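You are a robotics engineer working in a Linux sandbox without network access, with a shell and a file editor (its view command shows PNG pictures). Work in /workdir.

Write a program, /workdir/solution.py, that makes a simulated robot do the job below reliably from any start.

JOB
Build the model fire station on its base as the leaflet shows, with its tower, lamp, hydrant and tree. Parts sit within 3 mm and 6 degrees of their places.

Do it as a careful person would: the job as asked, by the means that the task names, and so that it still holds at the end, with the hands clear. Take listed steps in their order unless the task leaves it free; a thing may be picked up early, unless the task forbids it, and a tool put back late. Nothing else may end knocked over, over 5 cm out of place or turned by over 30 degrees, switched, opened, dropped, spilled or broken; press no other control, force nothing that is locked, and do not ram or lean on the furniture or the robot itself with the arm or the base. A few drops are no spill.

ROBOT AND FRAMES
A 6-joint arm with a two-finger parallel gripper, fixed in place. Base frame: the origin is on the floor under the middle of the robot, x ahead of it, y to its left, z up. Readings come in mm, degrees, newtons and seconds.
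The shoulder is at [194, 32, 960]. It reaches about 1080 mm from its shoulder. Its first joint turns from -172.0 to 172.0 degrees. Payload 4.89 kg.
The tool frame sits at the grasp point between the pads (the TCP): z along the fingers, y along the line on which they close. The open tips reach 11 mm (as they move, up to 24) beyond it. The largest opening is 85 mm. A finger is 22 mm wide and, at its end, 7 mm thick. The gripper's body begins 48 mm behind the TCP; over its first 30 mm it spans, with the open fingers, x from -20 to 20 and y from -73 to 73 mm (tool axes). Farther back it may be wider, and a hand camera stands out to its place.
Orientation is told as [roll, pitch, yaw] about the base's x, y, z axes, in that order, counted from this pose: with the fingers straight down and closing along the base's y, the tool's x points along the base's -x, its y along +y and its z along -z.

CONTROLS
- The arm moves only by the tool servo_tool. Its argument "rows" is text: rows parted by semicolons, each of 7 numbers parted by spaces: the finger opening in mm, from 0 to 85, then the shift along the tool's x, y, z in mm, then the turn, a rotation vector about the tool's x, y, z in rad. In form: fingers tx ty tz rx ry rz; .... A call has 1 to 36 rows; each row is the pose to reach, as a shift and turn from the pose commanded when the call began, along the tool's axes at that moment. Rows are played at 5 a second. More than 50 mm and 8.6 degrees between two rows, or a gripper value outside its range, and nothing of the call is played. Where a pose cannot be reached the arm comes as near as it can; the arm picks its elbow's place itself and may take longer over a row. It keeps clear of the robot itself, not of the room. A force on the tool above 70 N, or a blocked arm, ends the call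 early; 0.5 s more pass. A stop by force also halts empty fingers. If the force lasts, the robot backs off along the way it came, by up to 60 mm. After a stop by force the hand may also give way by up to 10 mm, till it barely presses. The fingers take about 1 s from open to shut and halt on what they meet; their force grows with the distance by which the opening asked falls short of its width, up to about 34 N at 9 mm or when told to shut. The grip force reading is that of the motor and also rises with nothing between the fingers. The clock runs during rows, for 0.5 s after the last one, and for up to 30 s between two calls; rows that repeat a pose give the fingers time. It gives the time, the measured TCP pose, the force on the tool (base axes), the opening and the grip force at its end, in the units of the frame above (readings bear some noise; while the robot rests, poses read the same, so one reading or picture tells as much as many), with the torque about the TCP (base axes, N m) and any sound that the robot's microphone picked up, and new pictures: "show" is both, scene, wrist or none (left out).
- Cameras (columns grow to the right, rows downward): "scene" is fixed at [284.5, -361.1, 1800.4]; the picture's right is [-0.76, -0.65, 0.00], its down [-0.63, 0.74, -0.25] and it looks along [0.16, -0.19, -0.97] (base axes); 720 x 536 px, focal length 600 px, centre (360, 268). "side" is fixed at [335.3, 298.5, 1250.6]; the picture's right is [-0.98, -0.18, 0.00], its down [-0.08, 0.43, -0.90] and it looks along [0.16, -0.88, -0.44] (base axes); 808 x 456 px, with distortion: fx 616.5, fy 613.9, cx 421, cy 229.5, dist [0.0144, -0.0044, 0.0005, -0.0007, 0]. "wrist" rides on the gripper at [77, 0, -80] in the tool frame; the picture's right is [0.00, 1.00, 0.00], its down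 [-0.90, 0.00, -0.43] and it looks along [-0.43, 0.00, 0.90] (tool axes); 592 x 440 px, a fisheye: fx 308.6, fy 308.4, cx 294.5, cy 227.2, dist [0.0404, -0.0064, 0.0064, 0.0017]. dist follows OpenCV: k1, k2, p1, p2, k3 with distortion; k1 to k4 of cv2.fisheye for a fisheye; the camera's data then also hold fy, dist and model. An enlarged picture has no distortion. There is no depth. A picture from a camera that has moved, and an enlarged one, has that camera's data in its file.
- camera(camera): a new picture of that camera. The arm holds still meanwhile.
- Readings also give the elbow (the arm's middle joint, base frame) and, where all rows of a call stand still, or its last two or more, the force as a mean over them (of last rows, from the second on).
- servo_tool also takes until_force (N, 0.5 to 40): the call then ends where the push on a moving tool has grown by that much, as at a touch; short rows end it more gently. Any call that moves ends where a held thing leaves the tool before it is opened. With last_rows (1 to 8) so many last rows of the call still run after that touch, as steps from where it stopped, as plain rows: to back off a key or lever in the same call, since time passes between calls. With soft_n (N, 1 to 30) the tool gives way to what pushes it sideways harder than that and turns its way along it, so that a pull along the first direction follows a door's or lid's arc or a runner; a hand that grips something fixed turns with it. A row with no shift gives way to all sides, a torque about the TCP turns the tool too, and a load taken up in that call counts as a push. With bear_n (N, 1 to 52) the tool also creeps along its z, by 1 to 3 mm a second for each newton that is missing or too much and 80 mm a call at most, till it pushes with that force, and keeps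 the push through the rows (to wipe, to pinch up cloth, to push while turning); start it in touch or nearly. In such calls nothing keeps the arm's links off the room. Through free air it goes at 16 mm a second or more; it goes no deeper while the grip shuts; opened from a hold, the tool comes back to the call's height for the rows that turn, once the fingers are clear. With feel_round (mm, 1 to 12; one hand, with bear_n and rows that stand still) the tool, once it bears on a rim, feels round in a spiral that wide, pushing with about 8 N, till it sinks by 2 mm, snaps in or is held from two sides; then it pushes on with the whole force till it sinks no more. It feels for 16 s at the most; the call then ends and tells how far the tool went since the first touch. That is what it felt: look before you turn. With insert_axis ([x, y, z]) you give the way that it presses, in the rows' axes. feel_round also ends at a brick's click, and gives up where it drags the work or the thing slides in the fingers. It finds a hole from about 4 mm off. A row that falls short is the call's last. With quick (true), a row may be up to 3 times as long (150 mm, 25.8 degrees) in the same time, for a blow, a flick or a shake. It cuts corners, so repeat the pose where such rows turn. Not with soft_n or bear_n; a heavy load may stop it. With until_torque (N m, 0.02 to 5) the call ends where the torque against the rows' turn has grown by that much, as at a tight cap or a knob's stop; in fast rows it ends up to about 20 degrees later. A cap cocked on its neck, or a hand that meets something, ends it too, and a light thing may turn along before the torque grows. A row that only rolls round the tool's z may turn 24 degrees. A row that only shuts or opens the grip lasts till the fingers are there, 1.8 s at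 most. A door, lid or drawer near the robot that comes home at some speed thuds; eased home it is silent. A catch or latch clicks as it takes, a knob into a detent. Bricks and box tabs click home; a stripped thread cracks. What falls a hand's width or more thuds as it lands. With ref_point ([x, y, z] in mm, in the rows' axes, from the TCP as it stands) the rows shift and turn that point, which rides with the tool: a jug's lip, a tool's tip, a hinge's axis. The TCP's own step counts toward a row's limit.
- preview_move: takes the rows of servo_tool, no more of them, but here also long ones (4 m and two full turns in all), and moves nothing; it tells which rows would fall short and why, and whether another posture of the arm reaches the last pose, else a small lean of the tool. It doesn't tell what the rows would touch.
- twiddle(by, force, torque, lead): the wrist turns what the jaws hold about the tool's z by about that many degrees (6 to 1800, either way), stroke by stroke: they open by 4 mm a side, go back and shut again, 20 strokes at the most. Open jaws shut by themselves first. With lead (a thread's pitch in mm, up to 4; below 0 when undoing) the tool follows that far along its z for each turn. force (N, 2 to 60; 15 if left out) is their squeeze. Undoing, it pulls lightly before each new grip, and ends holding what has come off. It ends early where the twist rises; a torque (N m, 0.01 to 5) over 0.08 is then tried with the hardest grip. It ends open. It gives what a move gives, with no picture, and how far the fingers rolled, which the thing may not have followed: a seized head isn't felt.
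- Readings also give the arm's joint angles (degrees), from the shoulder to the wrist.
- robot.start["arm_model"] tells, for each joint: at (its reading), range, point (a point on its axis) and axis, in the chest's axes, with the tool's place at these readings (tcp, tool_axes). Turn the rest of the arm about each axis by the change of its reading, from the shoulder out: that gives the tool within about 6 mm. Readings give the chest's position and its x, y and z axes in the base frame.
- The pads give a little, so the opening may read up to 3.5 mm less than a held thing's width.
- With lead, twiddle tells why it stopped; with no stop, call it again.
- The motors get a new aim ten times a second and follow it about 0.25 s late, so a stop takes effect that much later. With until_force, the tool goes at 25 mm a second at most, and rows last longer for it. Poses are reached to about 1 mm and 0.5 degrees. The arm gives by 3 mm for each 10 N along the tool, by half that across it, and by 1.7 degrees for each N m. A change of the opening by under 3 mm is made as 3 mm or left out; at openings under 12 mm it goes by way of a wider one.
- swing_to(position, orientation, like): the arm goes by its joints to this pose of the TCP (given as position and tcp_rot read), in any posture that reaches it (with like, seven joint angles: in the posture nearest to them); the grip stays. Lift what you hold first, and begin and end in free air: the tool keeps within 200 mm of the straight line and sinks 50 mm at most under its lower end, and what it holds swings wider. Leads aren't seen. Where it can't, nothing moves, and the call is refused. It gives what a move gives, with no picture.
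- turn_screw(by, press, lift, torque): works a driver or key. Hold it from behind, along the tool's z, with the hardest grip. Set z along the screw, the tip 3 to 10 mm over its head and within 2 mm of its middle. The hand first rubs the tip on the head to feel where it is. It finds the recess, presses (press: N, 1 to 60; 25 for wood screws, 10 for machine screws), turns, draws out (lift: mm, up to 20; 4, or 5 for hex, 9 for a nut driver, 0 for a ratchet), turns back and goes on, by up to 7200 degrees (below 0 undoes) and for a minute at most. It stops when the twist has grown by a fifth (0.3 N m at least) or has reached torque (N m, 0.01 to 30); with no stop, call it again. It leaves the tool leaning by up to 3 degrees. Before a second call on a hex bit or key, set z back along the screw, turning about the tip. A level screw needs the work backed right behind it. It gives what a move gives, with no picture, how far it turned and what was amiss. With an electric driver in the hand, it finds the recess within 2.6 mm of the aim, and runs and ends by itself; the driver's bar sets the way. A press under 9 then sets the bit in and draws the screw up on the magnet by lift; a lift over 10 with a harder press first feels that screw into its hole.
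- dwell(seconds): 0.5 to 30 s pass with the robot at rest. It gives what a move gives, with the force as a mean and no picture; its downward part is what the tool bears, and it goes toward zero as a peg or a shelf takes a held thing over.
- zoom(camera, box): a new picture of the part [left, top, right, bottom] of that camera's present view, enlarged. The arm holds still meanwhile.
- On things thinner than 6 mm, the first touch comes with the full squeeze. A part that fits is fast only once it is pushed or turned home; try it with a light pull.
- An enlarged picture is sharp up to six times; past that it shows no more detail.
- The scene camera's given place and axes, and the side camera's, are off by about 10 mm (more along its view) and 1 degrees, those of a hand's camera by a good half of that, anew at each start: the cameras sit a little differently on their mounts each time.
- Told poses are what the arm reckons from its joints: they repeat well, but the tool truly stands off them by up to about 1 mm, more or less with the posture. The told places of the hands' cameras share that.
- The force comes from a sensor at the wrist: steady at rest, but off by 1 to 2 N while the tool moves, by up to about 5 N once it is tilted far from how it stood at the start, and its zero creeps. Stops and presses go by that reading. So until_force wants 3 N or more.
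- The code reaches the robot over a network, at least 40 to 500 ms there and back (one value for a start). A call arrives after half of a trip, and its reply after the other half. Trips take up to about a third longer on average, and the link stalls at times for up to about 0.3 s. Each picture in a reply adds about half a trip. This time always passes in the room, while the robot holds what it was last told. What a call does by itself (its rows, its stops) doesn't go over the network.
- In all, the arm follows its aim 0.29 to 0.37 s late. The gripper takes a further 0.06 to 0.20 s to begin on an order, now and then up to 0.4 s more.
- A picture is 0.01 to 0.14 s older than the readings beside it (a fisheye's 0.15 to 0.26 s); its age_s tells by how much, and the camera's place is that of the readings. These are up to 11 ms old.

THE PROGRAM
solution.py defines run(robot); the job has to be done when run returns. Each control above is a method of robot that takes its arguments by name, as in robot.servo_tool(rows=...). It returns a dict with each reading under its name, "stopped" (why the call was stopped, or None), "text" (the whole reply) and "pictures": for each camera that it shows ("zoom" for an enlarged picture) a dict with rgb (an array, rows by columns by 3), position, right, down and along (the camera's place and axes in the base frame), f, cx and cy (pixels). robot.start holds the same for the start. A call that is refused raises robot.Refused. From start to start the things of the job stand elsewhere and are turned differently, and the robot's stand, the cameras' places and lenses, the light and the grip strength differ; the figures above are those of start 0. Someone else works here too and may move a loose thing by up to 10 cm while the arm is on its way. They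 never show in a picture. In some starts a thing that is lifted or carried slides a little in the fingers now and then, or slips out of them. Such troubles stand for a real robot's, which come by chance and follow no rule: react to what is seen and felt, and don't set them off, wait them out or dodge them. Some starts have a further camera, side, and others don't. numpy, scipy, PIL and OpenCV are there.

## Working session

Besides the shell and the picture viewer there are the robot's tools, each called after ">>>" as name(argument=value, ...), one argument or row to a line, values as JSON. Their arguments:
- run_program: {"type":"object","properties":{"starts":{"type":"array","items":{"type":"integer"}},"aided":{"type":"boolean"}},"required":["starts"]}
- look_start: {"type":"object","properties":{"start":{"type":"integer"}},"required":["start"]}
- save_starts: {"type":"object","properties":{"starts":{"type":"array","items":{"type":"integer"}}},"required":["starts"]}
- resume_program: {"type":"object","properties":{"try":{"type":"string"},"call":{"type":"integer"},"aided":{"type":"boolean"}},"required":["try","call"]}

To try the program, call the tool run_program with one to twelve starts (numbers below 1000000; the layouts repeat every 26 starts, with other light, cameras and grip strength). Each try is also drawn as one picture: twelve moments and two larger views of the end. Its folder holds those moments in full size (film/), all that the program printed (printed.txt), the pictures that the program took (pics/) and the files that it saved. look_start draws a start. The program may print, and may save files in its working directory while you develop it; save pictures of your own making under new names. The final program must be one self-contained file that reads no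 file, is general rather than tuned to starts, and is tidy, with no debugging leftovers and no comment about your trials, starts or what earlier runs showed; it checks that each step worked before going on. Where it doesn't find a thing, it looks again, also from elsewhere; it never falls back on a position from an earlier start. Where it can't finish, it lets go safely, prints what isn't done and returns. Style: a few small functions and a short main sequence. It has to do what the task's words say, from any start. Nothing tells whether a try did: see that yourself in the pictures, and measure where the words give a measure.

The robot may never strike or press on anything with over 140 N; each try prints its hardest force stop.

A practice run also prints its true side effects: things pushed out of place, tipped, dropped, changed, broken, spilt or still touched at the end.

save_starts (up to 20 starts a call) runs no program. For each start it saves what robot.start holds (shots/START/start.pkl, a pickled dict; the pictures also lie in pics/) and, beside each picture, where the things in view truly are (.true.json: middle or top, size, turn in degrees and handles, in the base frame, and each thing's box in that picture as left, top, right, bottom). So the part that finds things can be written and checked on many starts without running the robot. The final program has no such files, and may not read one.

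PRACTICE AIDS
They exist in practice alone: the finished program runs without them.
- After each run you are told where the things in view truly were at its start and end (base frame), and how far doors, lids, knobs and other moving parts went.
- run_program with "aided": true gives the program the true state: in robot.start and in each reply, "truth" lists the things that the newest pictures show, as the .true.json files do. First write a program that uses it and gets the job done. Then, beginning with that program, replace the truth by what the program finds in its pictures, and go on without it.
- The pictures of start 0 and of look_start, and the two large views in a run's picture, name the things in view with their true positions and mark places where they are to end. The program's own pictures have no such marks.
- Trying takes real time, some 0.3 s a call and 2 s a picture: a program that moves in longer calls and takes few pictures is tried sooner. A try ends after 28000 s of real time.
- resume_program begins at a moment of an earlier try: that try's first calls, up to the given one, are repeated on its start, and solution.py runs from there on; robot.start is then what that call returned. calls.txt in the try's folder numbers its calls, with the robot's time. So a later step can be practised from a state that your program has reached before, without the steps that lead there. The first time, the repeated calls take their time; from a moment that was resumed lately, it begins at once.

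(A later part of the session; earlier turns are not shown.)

View /workdir/dev/m0.png

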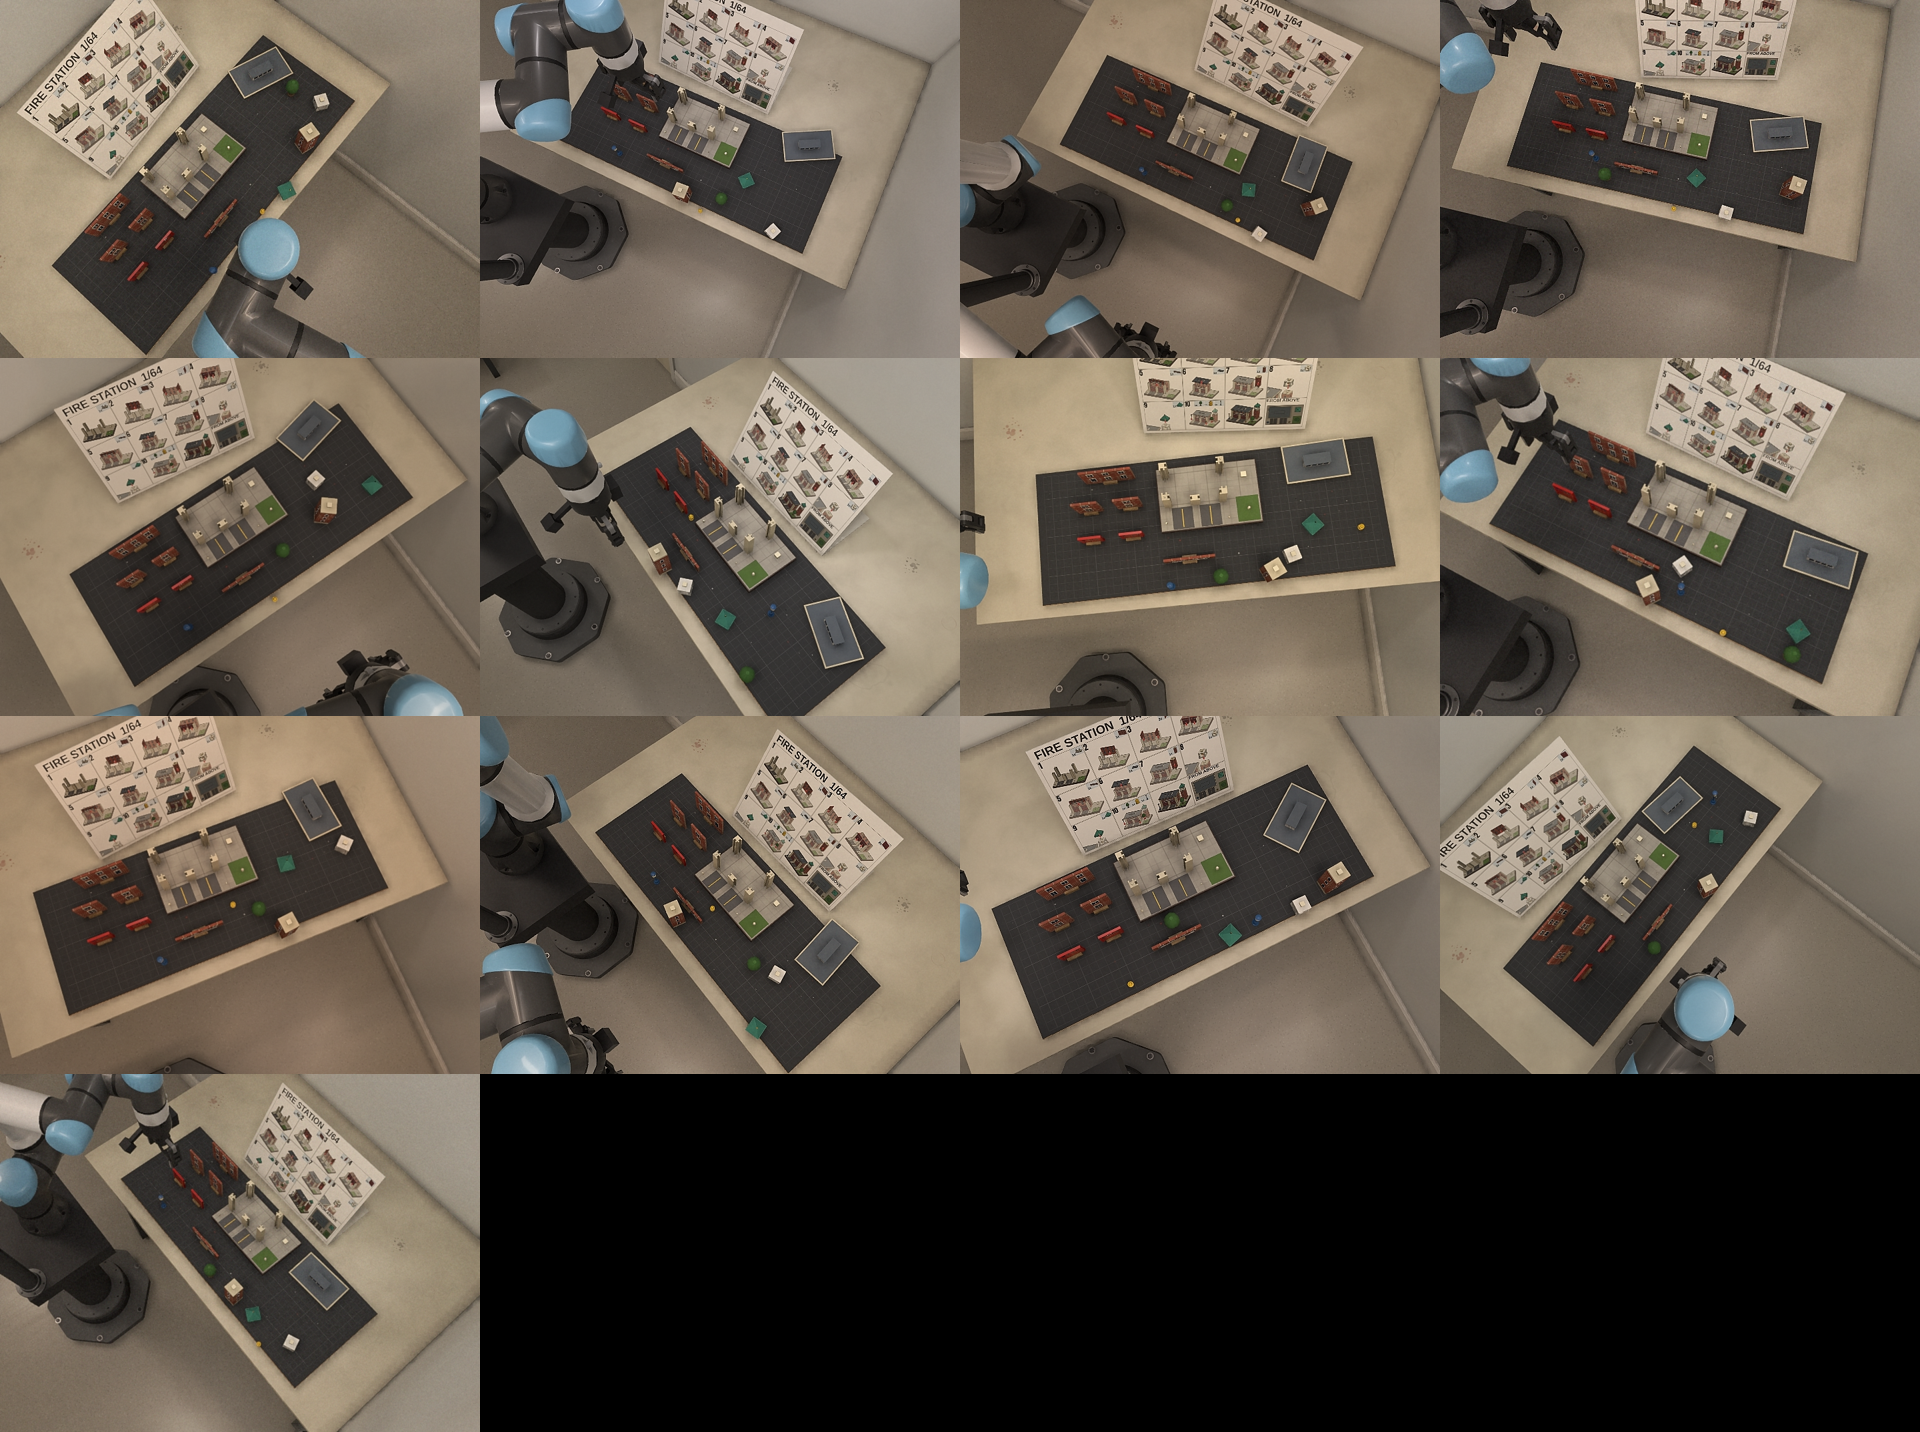

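View /workdir/dev/m1.png

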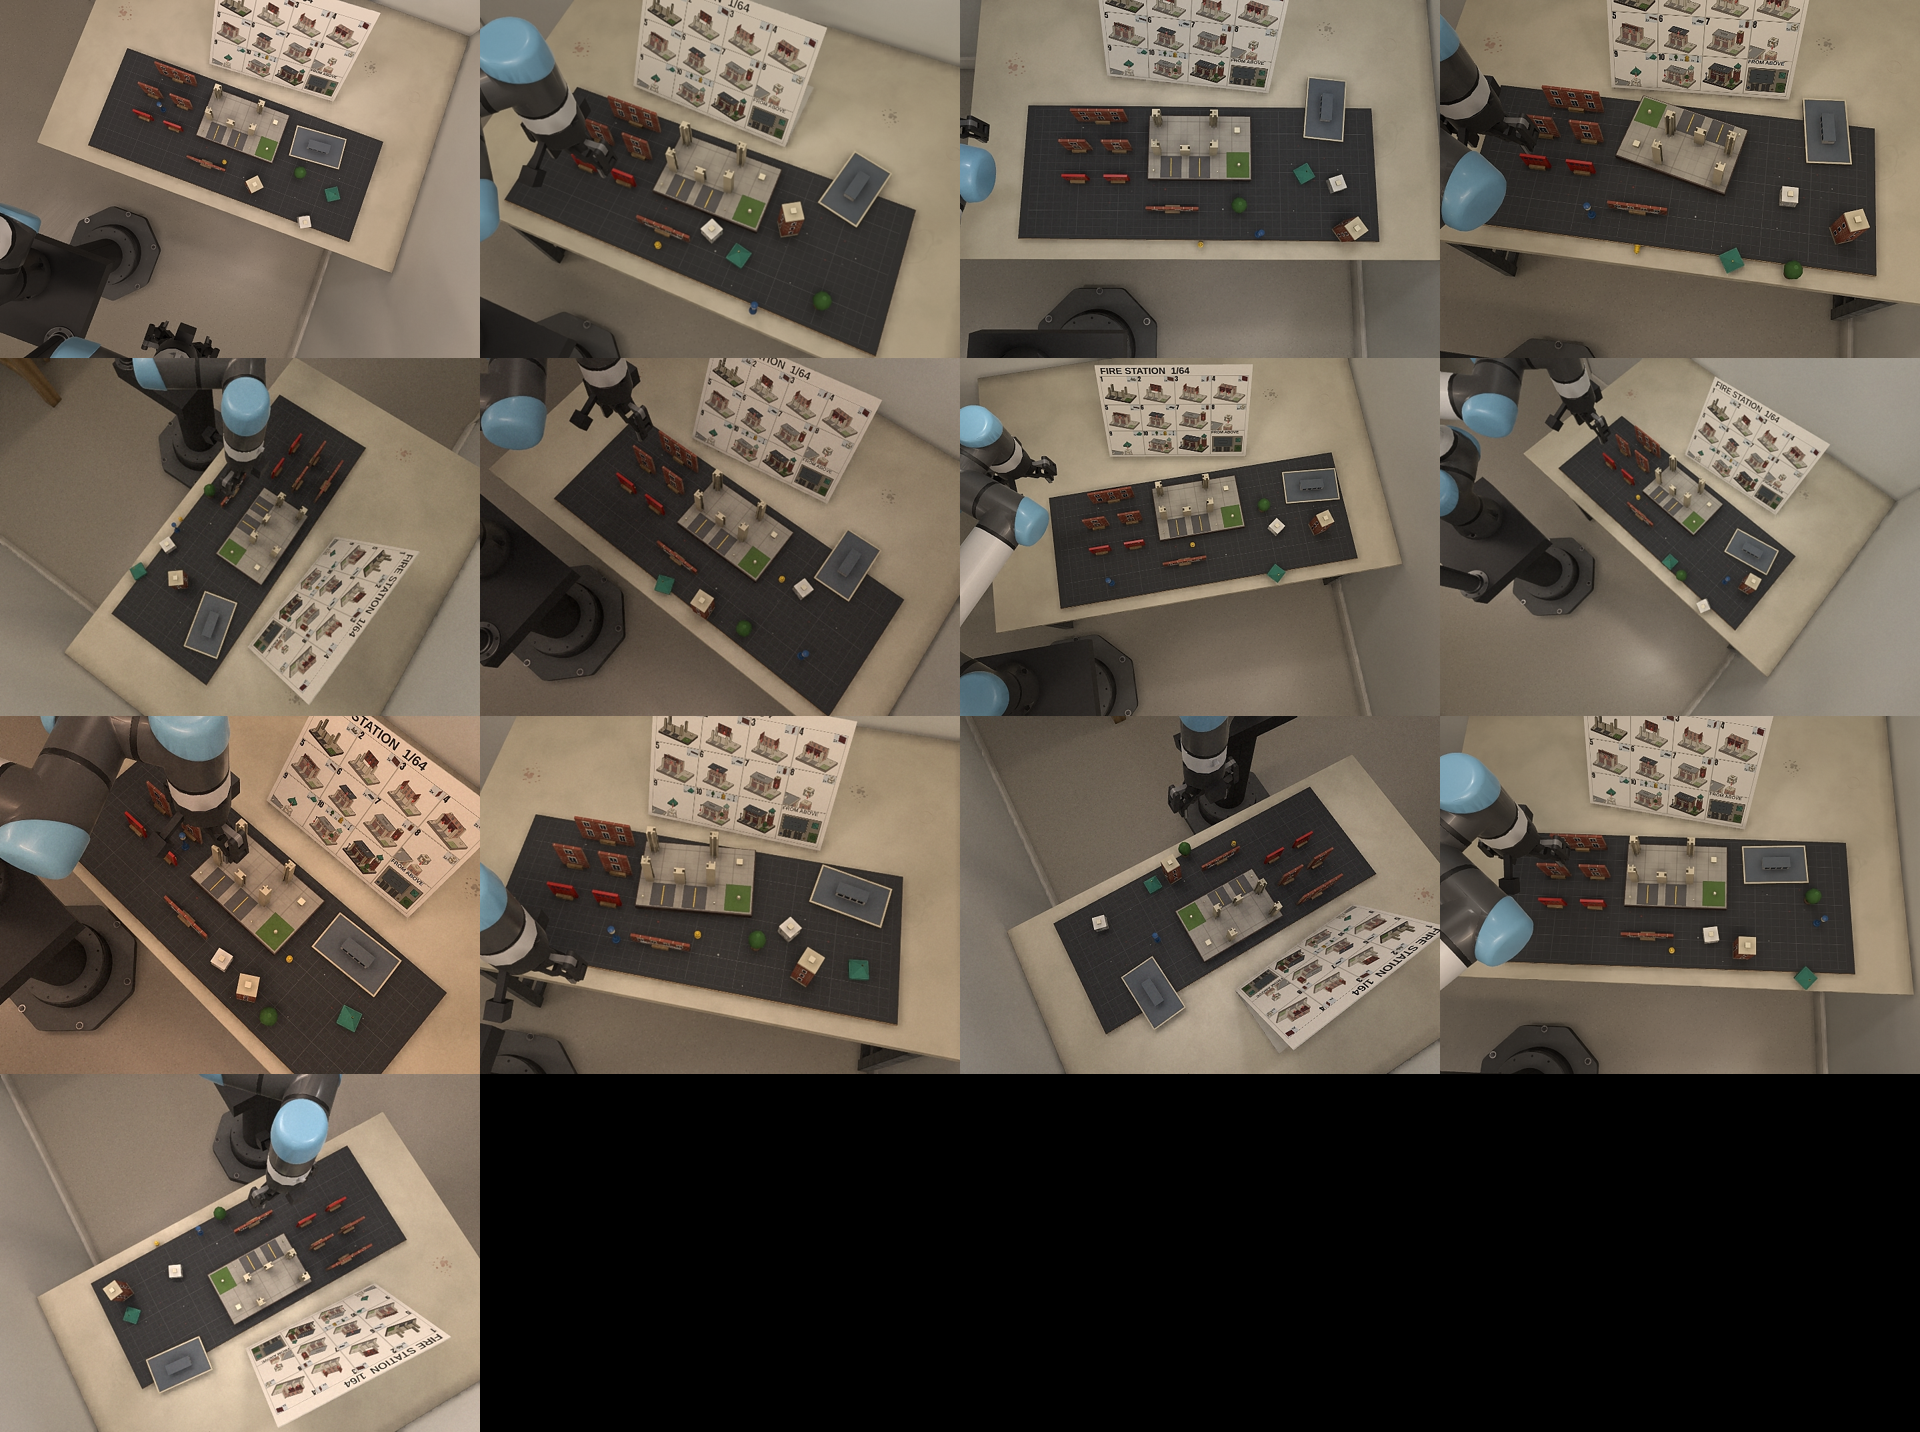

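```bash
cd /workdir && cat > dev/lib0.py <<'E'
import numpy as np, cv2, pickle
from scipy.spatial.transform import Rotation as Rot
R0=np.diag([-1.,1.,-1.])
def rpy(r,p,y): return Rot.from_euler('xyz',[r,p,y],degrees=True).as_matrix()@R0
class Arm:
    def __init__(s,robot):
        s.r=robot; s.last=robot.start
        s.p=np.array(robot.start['position'],float); s.R=rpy(*robot.start['tcp_rot']); s.g=85.
    def go(s,p=None,R=None,g=None,step=40.,hold=0,**kw):
        p=s.p if p is None else np.array(p,float); R=s.R if R is None else R
        if g is not None: s.g=g
        while True:
            d=s.R.T@(p-s.p); rv=Rot.from_matrix(s.R.T@R).as_rotvec()
            n=max(1,int(np.ceil(max(np.linalg.norm(d)/step,np.degrees(np.linalg.norm(rv))/8))))
            m=min(n,36-hold)
            fr=[(i+1)/n for i in range(m)]; fr+=[fr[-1]]*hold
            rows=';'.join('%.2f '%s.g+' '.join('%.5f'%v for v in np.r_[d*f,rv*f]) for f in fr)
            s.last=s.r.servo_tool(rows=rows,**kw)
            f=fr[-1]
            s.p=s.p+s.R@d*f; s.R=s.R@Rot.from_rotvec(rv*f).as_matrix()
            if s.last['stopped'] or m==n: return s.last
E
cat dev/lib0.py > solution.py && cat >> solution.py <<'E'
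def run(robot):
    a=Arm(robot)
    T={t['name']:t for t in robot.start['truth']}
    print(robot.start['truth'][:2])
    r=a.go([690,-455,1000],rpy(0,-15,0),show='wrist'); print(r['text'])
    print({k:v for k,v in r.items() if k not in('pictures','text','truth')})
    r=robot.zoom(camera='wrist',box=[100,80,500,380]); print(r['text'])
    print({k:(v if k!='rgb' else v.shape) for k,v in r['pictures']['zoom'].items()})
    r=robot.zoom(camera='scene',box=[260,0,490,180]); print(r['text'])
    r=a.go([600,-455,1000],rpy(0,-25,0),show='wrist'); print(r['text'])
    r=a.go([547,-497,920],rpy(0,0,0),show='wrist'); print(r['text'])
    r=a.go([620,-497,920],rpy(0,0,0),show='wrist'); print(r['text'])
    r=robot.zoom(camera='wrist',box=[150,20,450,240]); print(r['text'])
    print({k:(v if k!='rgb' else v.shape) for k,v in r['pictures']['zoom'].items()})
E
```

```text
(no output)
```

>>> run_program(
  starts=[1],
  aided=true,
)

```text
start 1: the program ran to its end; ended at 8 s after 7 calls; force stops 0; side effects: none; picture: runs/004_start1/film.png
truly, at the start (base frame, mm): diorama base middle [547.0, -497.0, 803.0], turned -90.0 degrees; long brick wall middle [619.0, -252.0, 790.0], turned -90.0 degrees; short brick wall middle [544.0, -297.0, 790.0], turned -90.0 degrees; short brick wall middle [544.0, -197.0, 790.0], turned -90.0 degrees; red bay door middle [467.0, -297.0, 774.0], turned -90.0 degrees; red bay door middle [467.0, -197.0, 774.0], turned -90.0 degrees; name wall middle [394.0, -432.0, 764.0], turned -90.0 degrees; station roof middle [644.0, -822.0, 761.0], turned 118.0 degrees; hose tower middle [328.0, -530.0, 803.0], turned -176.0 degrees; belfry middle [342.0, -825.0, 767.0], turned -22.0 degrees; green spire middle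 [454.0, -688.0, 765.0], turned -132.0 degrees; street lamp middle [364.0, -277.0, 782.0], turned 146.0 degrees; hydrant middle [306.0, -596.0, 749.0], turned 58.0 degrees; model tree middle [364.0, -643.0, 783.0], turned 55.0 degrees; black work board middle [489.0, -497.0, 749.0], turned -90.0 degrees; leaflet middle [796.0, -455.0, 873.0], turned -92.0 degrees
truly, at the end (base frame, mm): diorama base middle [547.0, -497.0, 803.0], turned -90.0 degrees; long brick wall middle [619.0, -252.0, 790.0], turned -90.0 degrees; short brick wall middle [544.0, -297.0, 790.0], turned -90.0 degrees; short brick wall middle [544.0, -197.0, 790.0], turned -90.0 degrees; red bay door middle [467.0, -297.0, 774.0], turned -90.0 degrees; red bay door middle [467.0, -197.0, 774.0], turned -90.0 degrees; name wall middle [394.0, -432.0, 764.0], turned -90.0 degrees; station roof middle [644.0, -822.0, 761.0], turned 118.0 degrees; hose tower middle [328.0, -530.0, 803.0], turned -176.0 degrees; belfry middle [342.0, -825.0, 767.0], turned -22.0 degrees; green spire middle [454.0, -688.0, 765.0], turned -132.0 degrees; street lamp middle [364.0, -277.0, 782.0], turned 146.0 degrees; hydrant middle [306.0, -596.0, 749.0], turned 58.0 degrees; model tree middle [364.0, -643.0, 783.0], turned 55.0 degrees; leaflet middle [796.0, -455.0, 873.0], turned -92.0 degrees; black work board middle [489.0, -497.0, 749.0], turned -90.0 degrees
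ol's z of: [220.0, -120.0]
chest position: [-0.1, 0.1, 960.1]
chest axes: [[1.0, 0.0, 0.0], [0.0, 1.0, 0.0], [0.0, 0.0, 1.0]]
{'stopped': None, 'clock': 2.2, 'position': [690.0, -455.3, 999.9], 'tcp_rot': [-0.1, -14.8, 0.0], 'ft_force': [0.2, 0.1, 0.4], 'ft_torque': [0.02, 0.05, -0.01], 'grip_width': 85.2, 'grasp_force': 0.0, 'joint angles': [-49.3, 33.8, 0.0, 70.4, 114.1, 78.9, -48.3], 'elbow': [219.8, -175.1, 1312.8], "joints allow a turn about the tool's z of": [220.0, -120.0], 'chest position': [-0.1, 0.1, 960.1], 'chest axes': [[1.0, 0.0, 0.0], [0.0, 1.0, 0.0], [0.0, 0.0, 1.0]]}
1.18 times; it has an f, cx and cy of its own
{'position': array([ 595.2, -455.1, 1056.8]), 'right': array([ 7.0e-04,  1.0e+00, -3.2e-03]), 'down': array([0.761 , 0.0015, 0.6488]), 'along': array([ 0.6488, -0.0028, -0.761 ]), 'f': 364.6, 'cx': 285.1, 'cy': 290.8, 'age_s': 0.195, 'rgb': (592, 592, 3)}
2.98 times; it has an f, cx and cy of its own
clock: 4.3
position: [599.5, -455.2, 999.9]
tcp_rot: [0.0, -25.1, 0.0]
ft_force: [0.4, -0.3, -0.3]
ft_torque: [0.08, 0.05, -0.01]
grip_width: 85.2
grasp_force: 0.1
joint angles: [-58.4, 22.3, 0.0, 91.5, 127.5, 68.8, -55.9]
elbow: [150.0, -133.1, 1353.0]
joints allow a turn about the tool's z of: [230.0, -120.0]
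chest position: [-0.1, 0.1, 960.1]
chest axes: [[1.0, 0.0, 0.0], [0.0, 1.0, 0.0], [0.0, 0.0, 1.0]]
clock: 6.1
position: [547.1, -497.1, 920.0]
tcp_rot: [0.1, -0.1, 0.0]
ft_force: [0.5, 0.0, 0.5]
ft_torque: [-0.01, 0.09, -0.01]
grip_width: 85.2
grasp_force: 0.1
joint angles: [-56.7, 31.9, 0.0, 82.0, 113.9, 89.9, -56.8]
elbow: [188.8, -184.0, 1321.0]
joints allow a turn about the tool's z of: [230.0, -110.0]
chest position: [-0.1, 0.1, 960.1]
chest axes: [[1.0, 0.0, 0.0], [0.0, 1.0, 0.0], [0.0, 0.0, 1.0]]
clock: 7.4
position: [620.3, -496.8, 919.7]
tcp_rot: [0.0, 0.1, 0.0]
ft_force: [0.2, -0.4, 0.1]
ft_torque: [0.04, 0.02, -0.01]
grip_width: 85.2
grasp_force: 0.0
joint angles: [-51.9, 38.8, 0.0, 70.3, 109.1, 90.0, -51.9]
elbow: [230.1, -205.1, 1291.1]
joints allow a turn about the tool's z of: [220.0, -120.0]
chest position: [0.0, 0.1, 960.1]
chest axes: [[1.0, 0.0001, -0.0001], [-0.0001, 1.0, 0.0], [0.0001, 0.0, 1.0]]
1.56 times; it has an f, cx and cy of its own
{'position': array([ 543.4, -496.9,  999.3]), 'right': array([-3.e-04,  1.e+00,  0.e+00]), 'down': array([9.022e-01, 3.000e-04, 4.313e-01]), 'along': array([ 4.313e-01,  2.000e-04, -9.022e-01]), 'f': 482.0, 'cx': 283.0, 'cy': 490.8, 'age_s': 0.175, 'rgb': (592, 592, 3)}
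```

```bash
cd /workdir && ls -R runs/004_start1 | head -60; cat runs/004_start1/calls.txt | cut -c1-200
```

```text
runs/004_start1:
calls.txt
film
film.png
pics
printed.txt
solution.py

runs/004_start1/film:
00_0s.png
01_0s.png
02_0s.png
03_6s.png
04_6s.png
05_6s.png
06_6s.png
07_6s.png
08_6s.png
09_8s.png
10_8s.png
11_8s.png

runs/004_start1/pics:
000_scene.json
000_scene.png
000_side.json
000_side.png
000_wrist.json
000_wrist.png
001_wrist.json
001_wrist.png
002_zoom.json
002_zoom.png
003_zoom.json
003_zoom.png
004_wrist.json
004_wrist.png
005_wrist.json
005_wrist.png
007_wrist.json
007_wrist.png
008_zoom.json
008_zoom.png
1 2.2 s servo_tool
2 2.5 s zoom
3 2.8 s zoom
4 4.3 s servo_tool
5 6.1 s servo_tool
6 7.4 s servo_tool
7 7.7 s zoom
```

```bash
cd /workdir && cat > dev/mont.py <<'E'
import sys
from PIL import Image
def mont(files,out,cols=2,scale=1.0):
    ims=[Image.open(f).convert('RGB') if isinstance(f,str) else Image.fromarray(f) for f in files]
    if scale!=1: ims=[i.resize((int(i.width*scale),int(i.height*scale)),Image.LANCZOS) for i in ims]
    w=max(i.width for i in ims);h=max(i.height for i in ims)
    M=Image.new('RGB',(w*cols,h*((len(ims)+cols-1)//cols)))
    for k,i in enumerate(ims): M.paste(i,(k%cols*w,k//cols*h))
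    M.save(out)
if __name__=='__main__':
    mont(sys.argv[4:],sys.argv[1],int(sys.argv[2]),float(sys.argv[3]))
E
P=runs/004_start1/pics; python3 dev/mont.py dev/v.png 3 1 $P/001_wrist.png $P/002_zoom.png $P/003_zoom.png $P/004_wrist.png $P/007_wrist.png $P/008_zoom.png
```

```text
(no output)
```

View /workdir/dev/v.png

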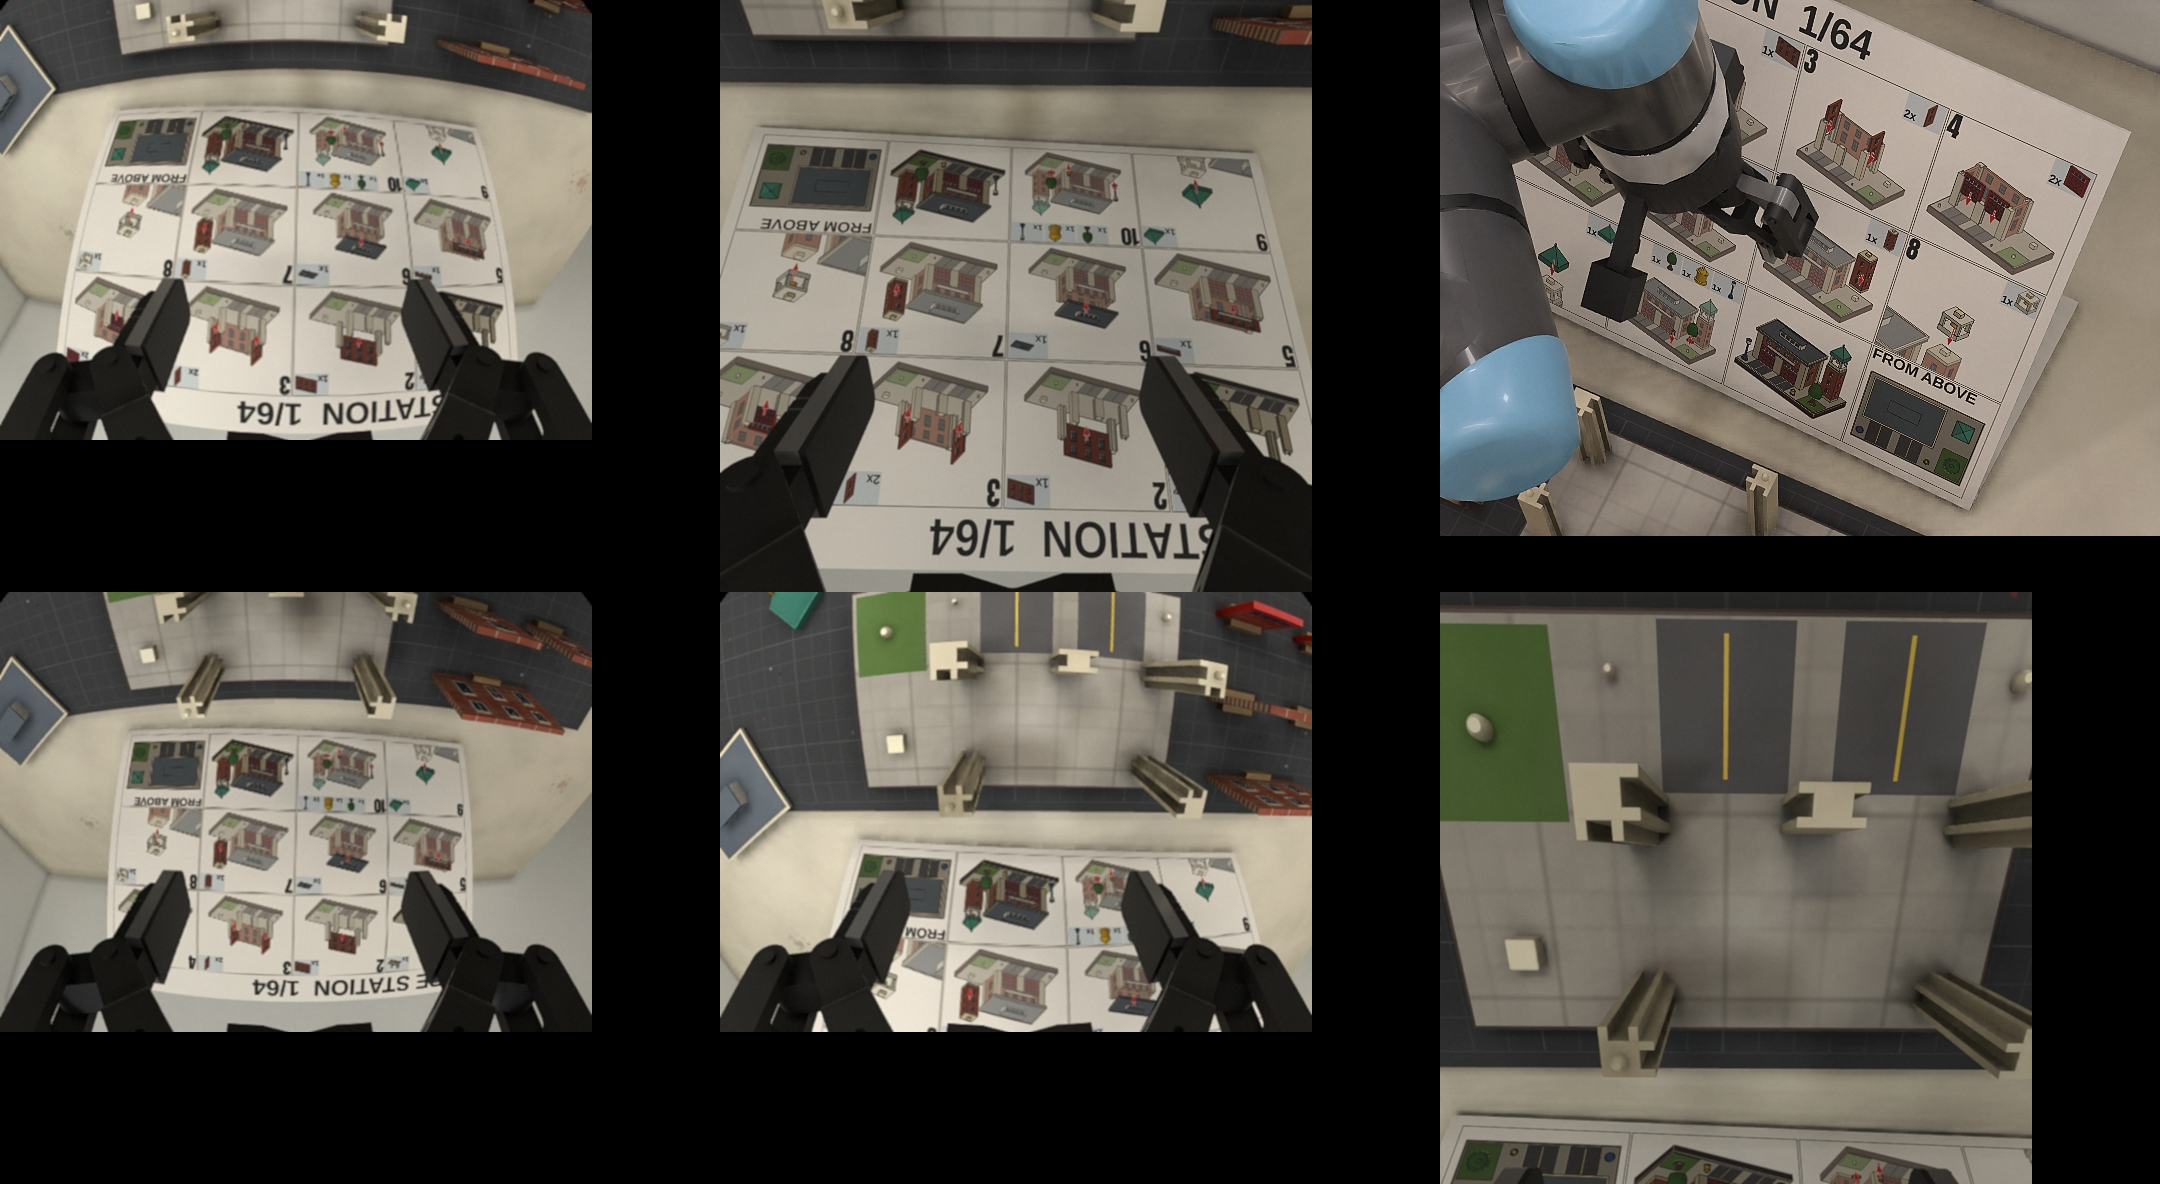

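```bash
cd /workdir && cat >> dev/lib0.py <<'E'
CAM=np.array([77.,0,-80]); ALONG=np.array([-.431,0,.9023])
def project(c,P):
    P=np.atleast_2d(np.array(P,float))-c['position']
    x,y,z=P@c['right'],P@c['down'],P@c['along']
    if c.get('model')=='fisheye':
        r=np.hypot(x,y)+1e-12; t=np.arctan2(r,z); k=c['dist']
        s=t*(1+k[0]*t**2+k[1]*t**4+k[2]*t**6+k[3]*t**8)/r
        a,b=x*s,y*s
    else: a,b=x/z,y/z
    return np.c_[a*c['f']+c['cx'],b*c.get('fy',c['f'])+c['cy']]
def zoom_at(robot,cam,P,rad,name='wrist'):
    u,v=project(cam,P)[0]; h=rad/np.linalg.norm(np.array(P)-cam['position'])*cam['f']
    return robot.zoom(camera=name,box=[int(u-h),int(v-h),int(u+h),int(v+h)])
def view(a,P,dist,R,off=-8):
    d=R@Rot.from_euler('y',-off,degrees=True).apply(ALONG)
    return a.go(np.array(P)-d*dist-R@CAM,R,hold=2,show='wrist')
E
cat dev/lib0.py > solution.py && cat >> solution.py <<'E'
def run(robot):
    a=Arm(robot)
    out=[]
    r=a.go([600,-455,1050],rpy(0,-35,0),show='wrist',hold=2)
    c=r['pictures']['wrist']
    ctr=np.array([796,-455,873.]); up=np.array([.58,0,.81]); 
    for row in (80,-15,-110):
        for col in (150,50,-50,-150):
            z=zoom_at(robot,c,ctr+up*row+[0,col,0],56); out.append(z['pictures']['zoom']); print(z['text'])
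    pickle.dump(out,open('leaf.pkl','wb'))
E
```

```text
(no output)
```

>>> run_program(
  starts=[1],
  aided=true,
)

```text
start 1: the program ran to its end; ended at 6 s after 13 calls; force stops 0; side effects: none; picture: runs/005_start1/film.png
truly, at the start (base frame, mm): diorama base middle [547.0, -497.0, 803.0], turned -90.0 degrees; long brick wall middle [619.0, -252.0, 790.0], turned -90.0 degrees; short brick wall middle [544.0, -297.0, 790.0], turned -90.0 degrees; short brick wall middle [544.0, -197.0, 790.0], turned -90.0 degrees; red bay door middle [467.0, -297.0, 774.0], turned -90.0 degrees; red bay door middle [467.0, -197.0, 774.0], turned -90.0 degrees; name wall middle [394.0, -432.0, 764.0], turned -90.0 degrees; station roof middle [644.0, -822.0, 761.0], turned 118.0 degrees; hose tower middle [328.0, -530.0, 803.0], turned -176.0 degrees; belfry middle [342.0, -825.0, 767.0], turned -22.0 degrees; green spire middle [454.0, -688.0, 765.0], turned -132.0 degrees; street lamp middle [364.0, -277.0, 782.0], turned 146.0 degrees; hydrant middle [306.0, -596.0, 749.0], turned 58.0 degrees; model tree middle [364.0, -643.0, 783.0], turned 55.0 degrees; black work board middle [489.0, -497.0, 749.0], turned -90.0 degrees; leaflet middle [796.0, -455.0, 873.0], turned -92.0 degrees
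truly, at the end (base frame, mm): diorama base middle [547.0, -497.0, 803.0], turned -90.0 degrees; long brick wall middle [619.0, -252.0, 790.0], turned -90.0 degrees; short brick wall middle [544.0, -297.0, 790.0], turned -90.0 degrees; short brick wall middle [544.0, -197.0, 790.0], turned -90.0 degrees; red bay door middle [467.0, -297.0, 774.0], turned -90.0 degrees; red bay door middle [467.0, -197.0, 774.0], turned -90.0 degrees; name wall middle [394.0, -432.0, 764.0], turned -90.0 degrees; station roof middle [644.0, -822.0, 761.0], turned 118.0 degrees; hose tower middle [328.0, -530.0, 803.0], turned -176.0 degrees; belfry middle [342.0, -825.0, 767.0], turned -22.0 degrees; green spire middle [454.0, -688.0, 765.0], turned -132.0 degrees; street lamp middle [364.0, -277.0, 782.0], turned 146.0 degrees; hydrant middle [306.0, -596.0, 749.0], turned 58.0 degrees; model tree middle [364.0, -643.0, 783.0], turned 55.0 degrees; leaflet middle [796.0, -455.0, 873.0], turned -92.0 degrees; black work board middle [489.0, -497.0, 749.0], turned -90.0 degrees
5.70 times; it has an f, cx and cy of its own
6.18 times; it has an f, cx and cy of its own
6.18 times; it has an f, cx and cy of its own
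5.71 times; it has an f, cx and cy of its own
5.61 times; it has an f, cx and cy of its own
6.03 times; it has an f, cx and cy of its own
6.03 times; it has an f, cx and cy of its own
5.59 times; it has an f, cx and cy of its own
5.20 times; it has an f, cx and cy of its own
5.50 times; it has an f, cx and cy of its own
5.43 times; it has an f, cx and cy of its own
5.20 times; it has an f, cx and cy of its own
```

```bash
cd /workdir && python3 - <<'E'
import pickle,sys; sys.path.insert(0,'dev')
from mont import mont
L=pickle.load(open('runs/005_start1/leaf.pkl','rb'))
mont([z['rgb'][::-1,::-1].copy() for z in L],'dev/v.png',4,0.85)
E
```

```text
(no output)
```

View /workdir/dev/v.png

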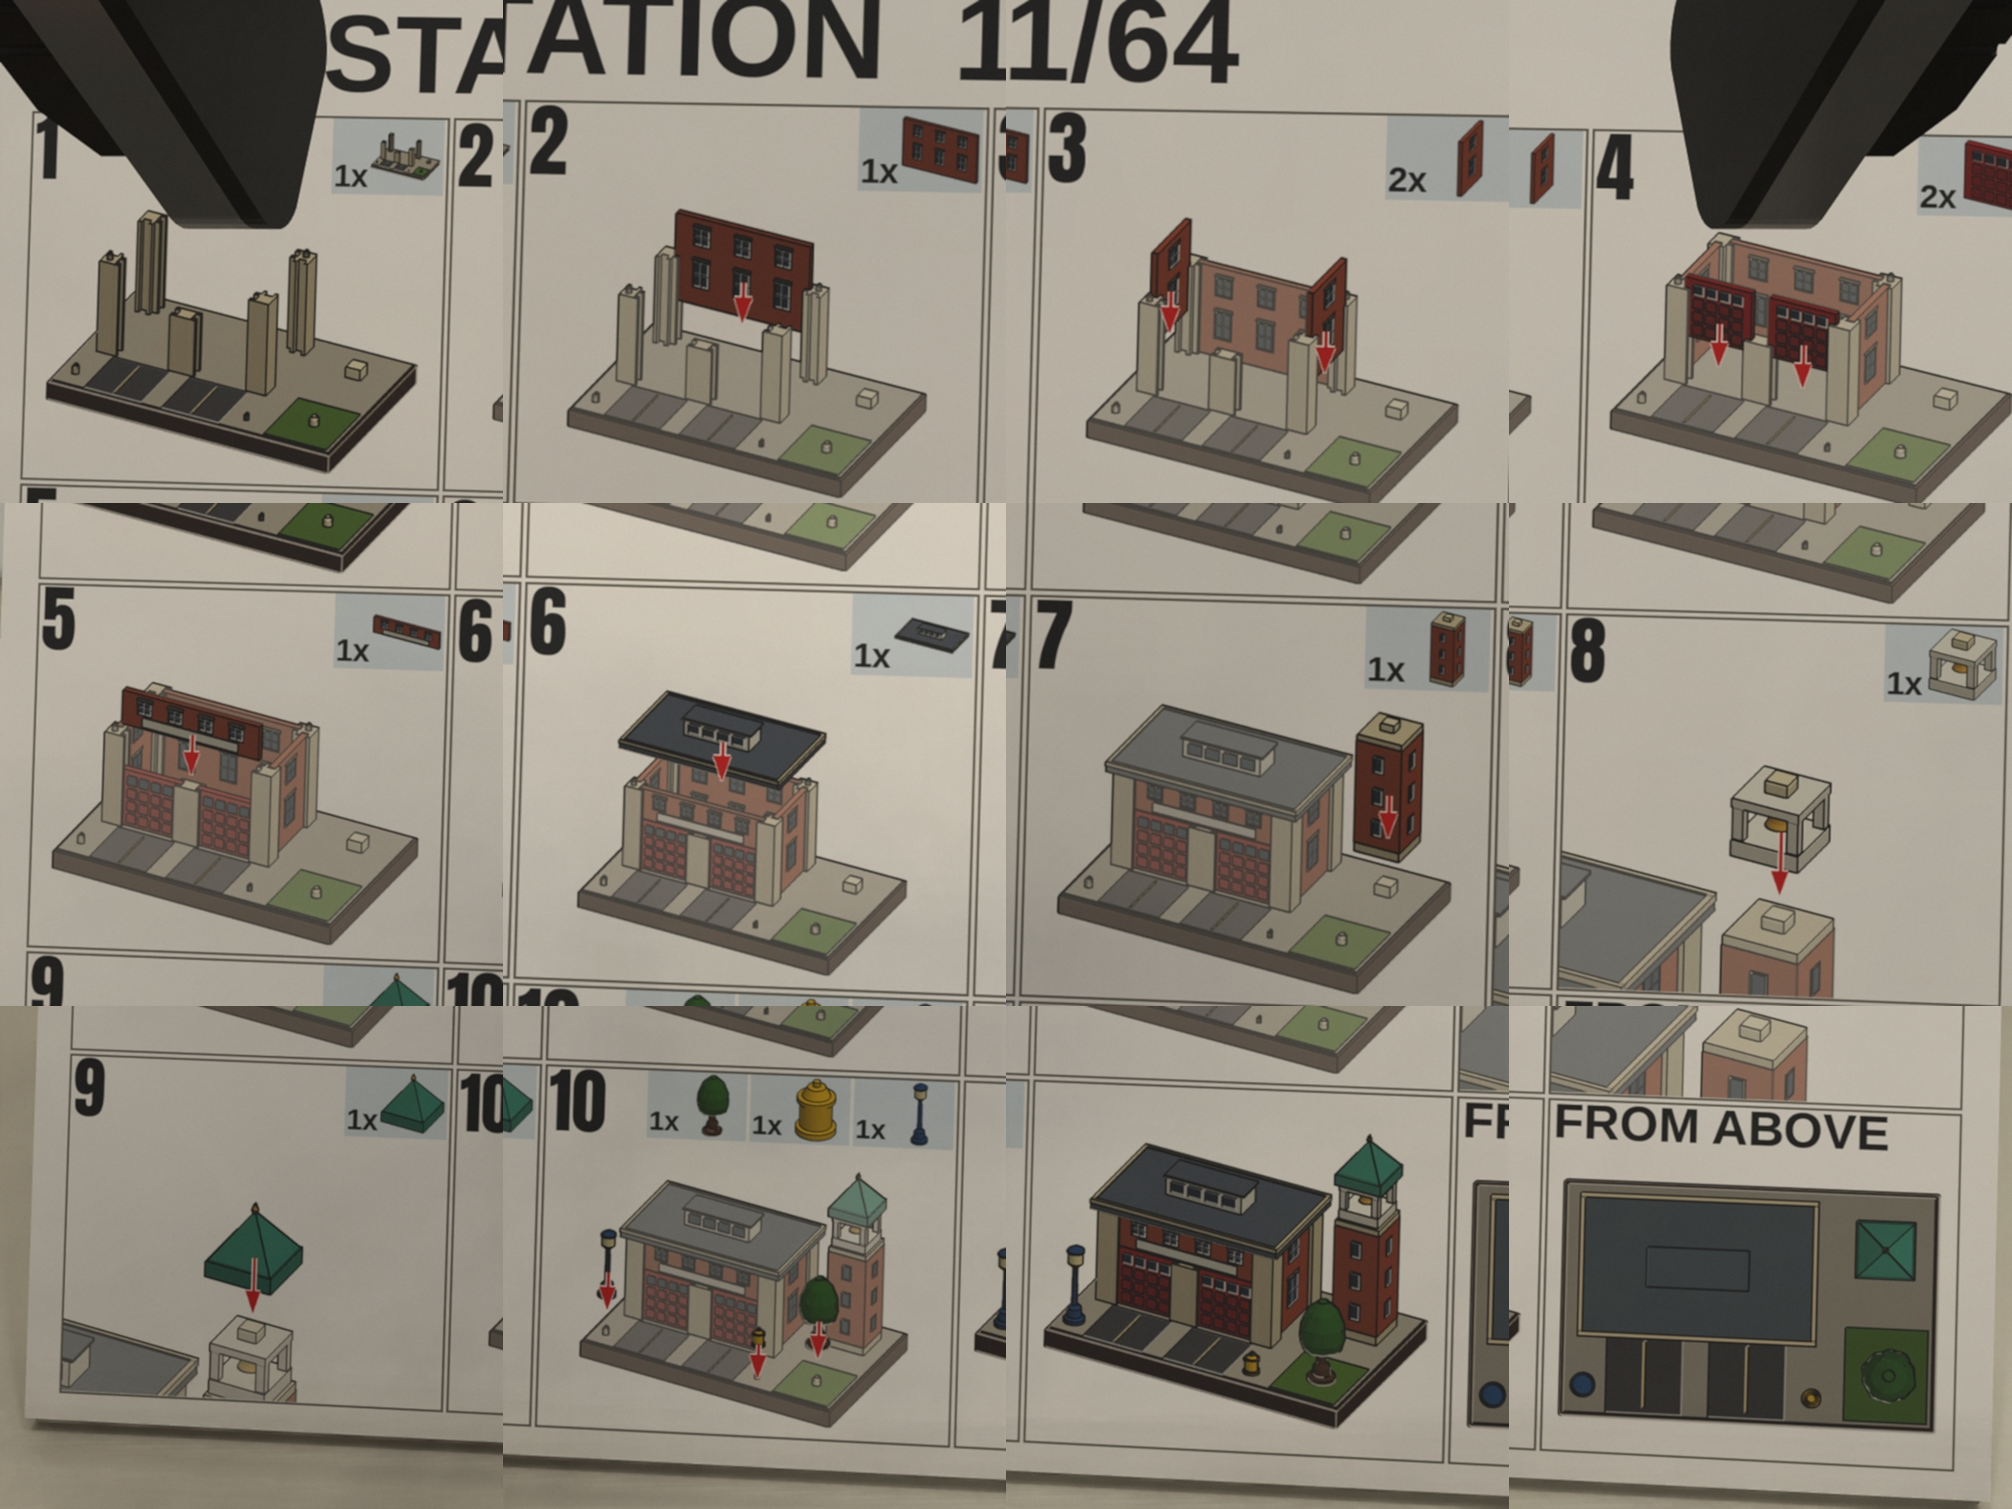

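```bash
cd /workdir && cat dev/lib0.py > solution.py && cat >> solution.py <<'E'
import time
def run(robot):
    a=Arm(robot); out=[]; t0=time.time()
    def keep(tag,r,pose):
        p=dict(list(r['pictures'].values())[0]); p['tag']=tag; p['tcp']=pose['position']; p['rot']=pose['tcp_rot']; p['q']=pose['joint angles']; p['cmd']=(a.p.copy(),a.R.copy()); out.append(p)
        print(tag,round(time.time()-t0,1),pose['position'],pose['tcp_rot'],a.p.round(1),pose['stopped'])
    B=np.array([547,-497,790.])
    for yaw,pit,dist in [(0,20,290),(0,-10,260),(90,0,270),(45,10,290),(-45,0,270),(-90,0,270),(-90,25,300),(-135,10,290),(-180,10,290)]:
        r=view(a,B,dist,rpy(0,pit,yaw),off=-12); keep('base',r,r)
        keep('basez',robot.zoom(camera='wrist',box=[144,10,444,310]),r)
    P={'long':([619,-252,790],80),'short':([544,-197,790],60),'door':([467,-197,774],45),'name':([394,-432,764],72),'tower':([328,-530,803],65),'lamp':([364,-277,782],42),'hyd':([306,-596,749],30),'tree':([364,-643,783],45),'spire':([454,-688,765],35),'belfry':([342,-825,767],35),'roof':([644,-822,761],100)}
    for n,(p,rad) in P.items():
        p=np.array(p,float)
        for yaw,pit in ([(0,-15),(-170,-15)] if n in('long','short','door','name') else [(-90,-25),(-150,5)]):
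            r=view(a,p,270 if pit<0 else 250,rpy(0,pit,yaw),off=-5); keep(n+'_w',r,r)
            keep(n,zoom_at(robot,r['pictures']['wrist'],p,rad),r)
    a.go([450,-500,1000],rpy(0,0,-90))
    for g in (85,60,40,20,6,0):
        r=a.go(g=g,hold=5,show='wrist'); keep('g%d'%g,r,r); print(r['grip_width'],r['grasp_force'])
    r=robot.camera(camera='side'); keep('side',r,a.last)
    keep('sidez',zoom_at(robot,r['pictures']['side'],a.p+[0,0,80],160,'side'),a.last)
    a.go(g=85,hold=5)
    keep('sidez',zoom_at(robot,r['pictures']['side'],a.p+[0,0,80],160,'side'),a.last)
    a.go(g=40,hold=5)
    keep('sidez',zoom_at(robot,r['pictures']['side'],a.p+[0,0,80],160,'side'),a.last)
    a.go(R=rpy(0,0,8),hold=2)
    keep('sidez',zoom_at(robot,r['pictures']['side'],a.p+[0,0,80],160,'side'),a.last)
    pickle.dump(out,open('survey.pkl','wb'))
E
```

```text
(no output)
```

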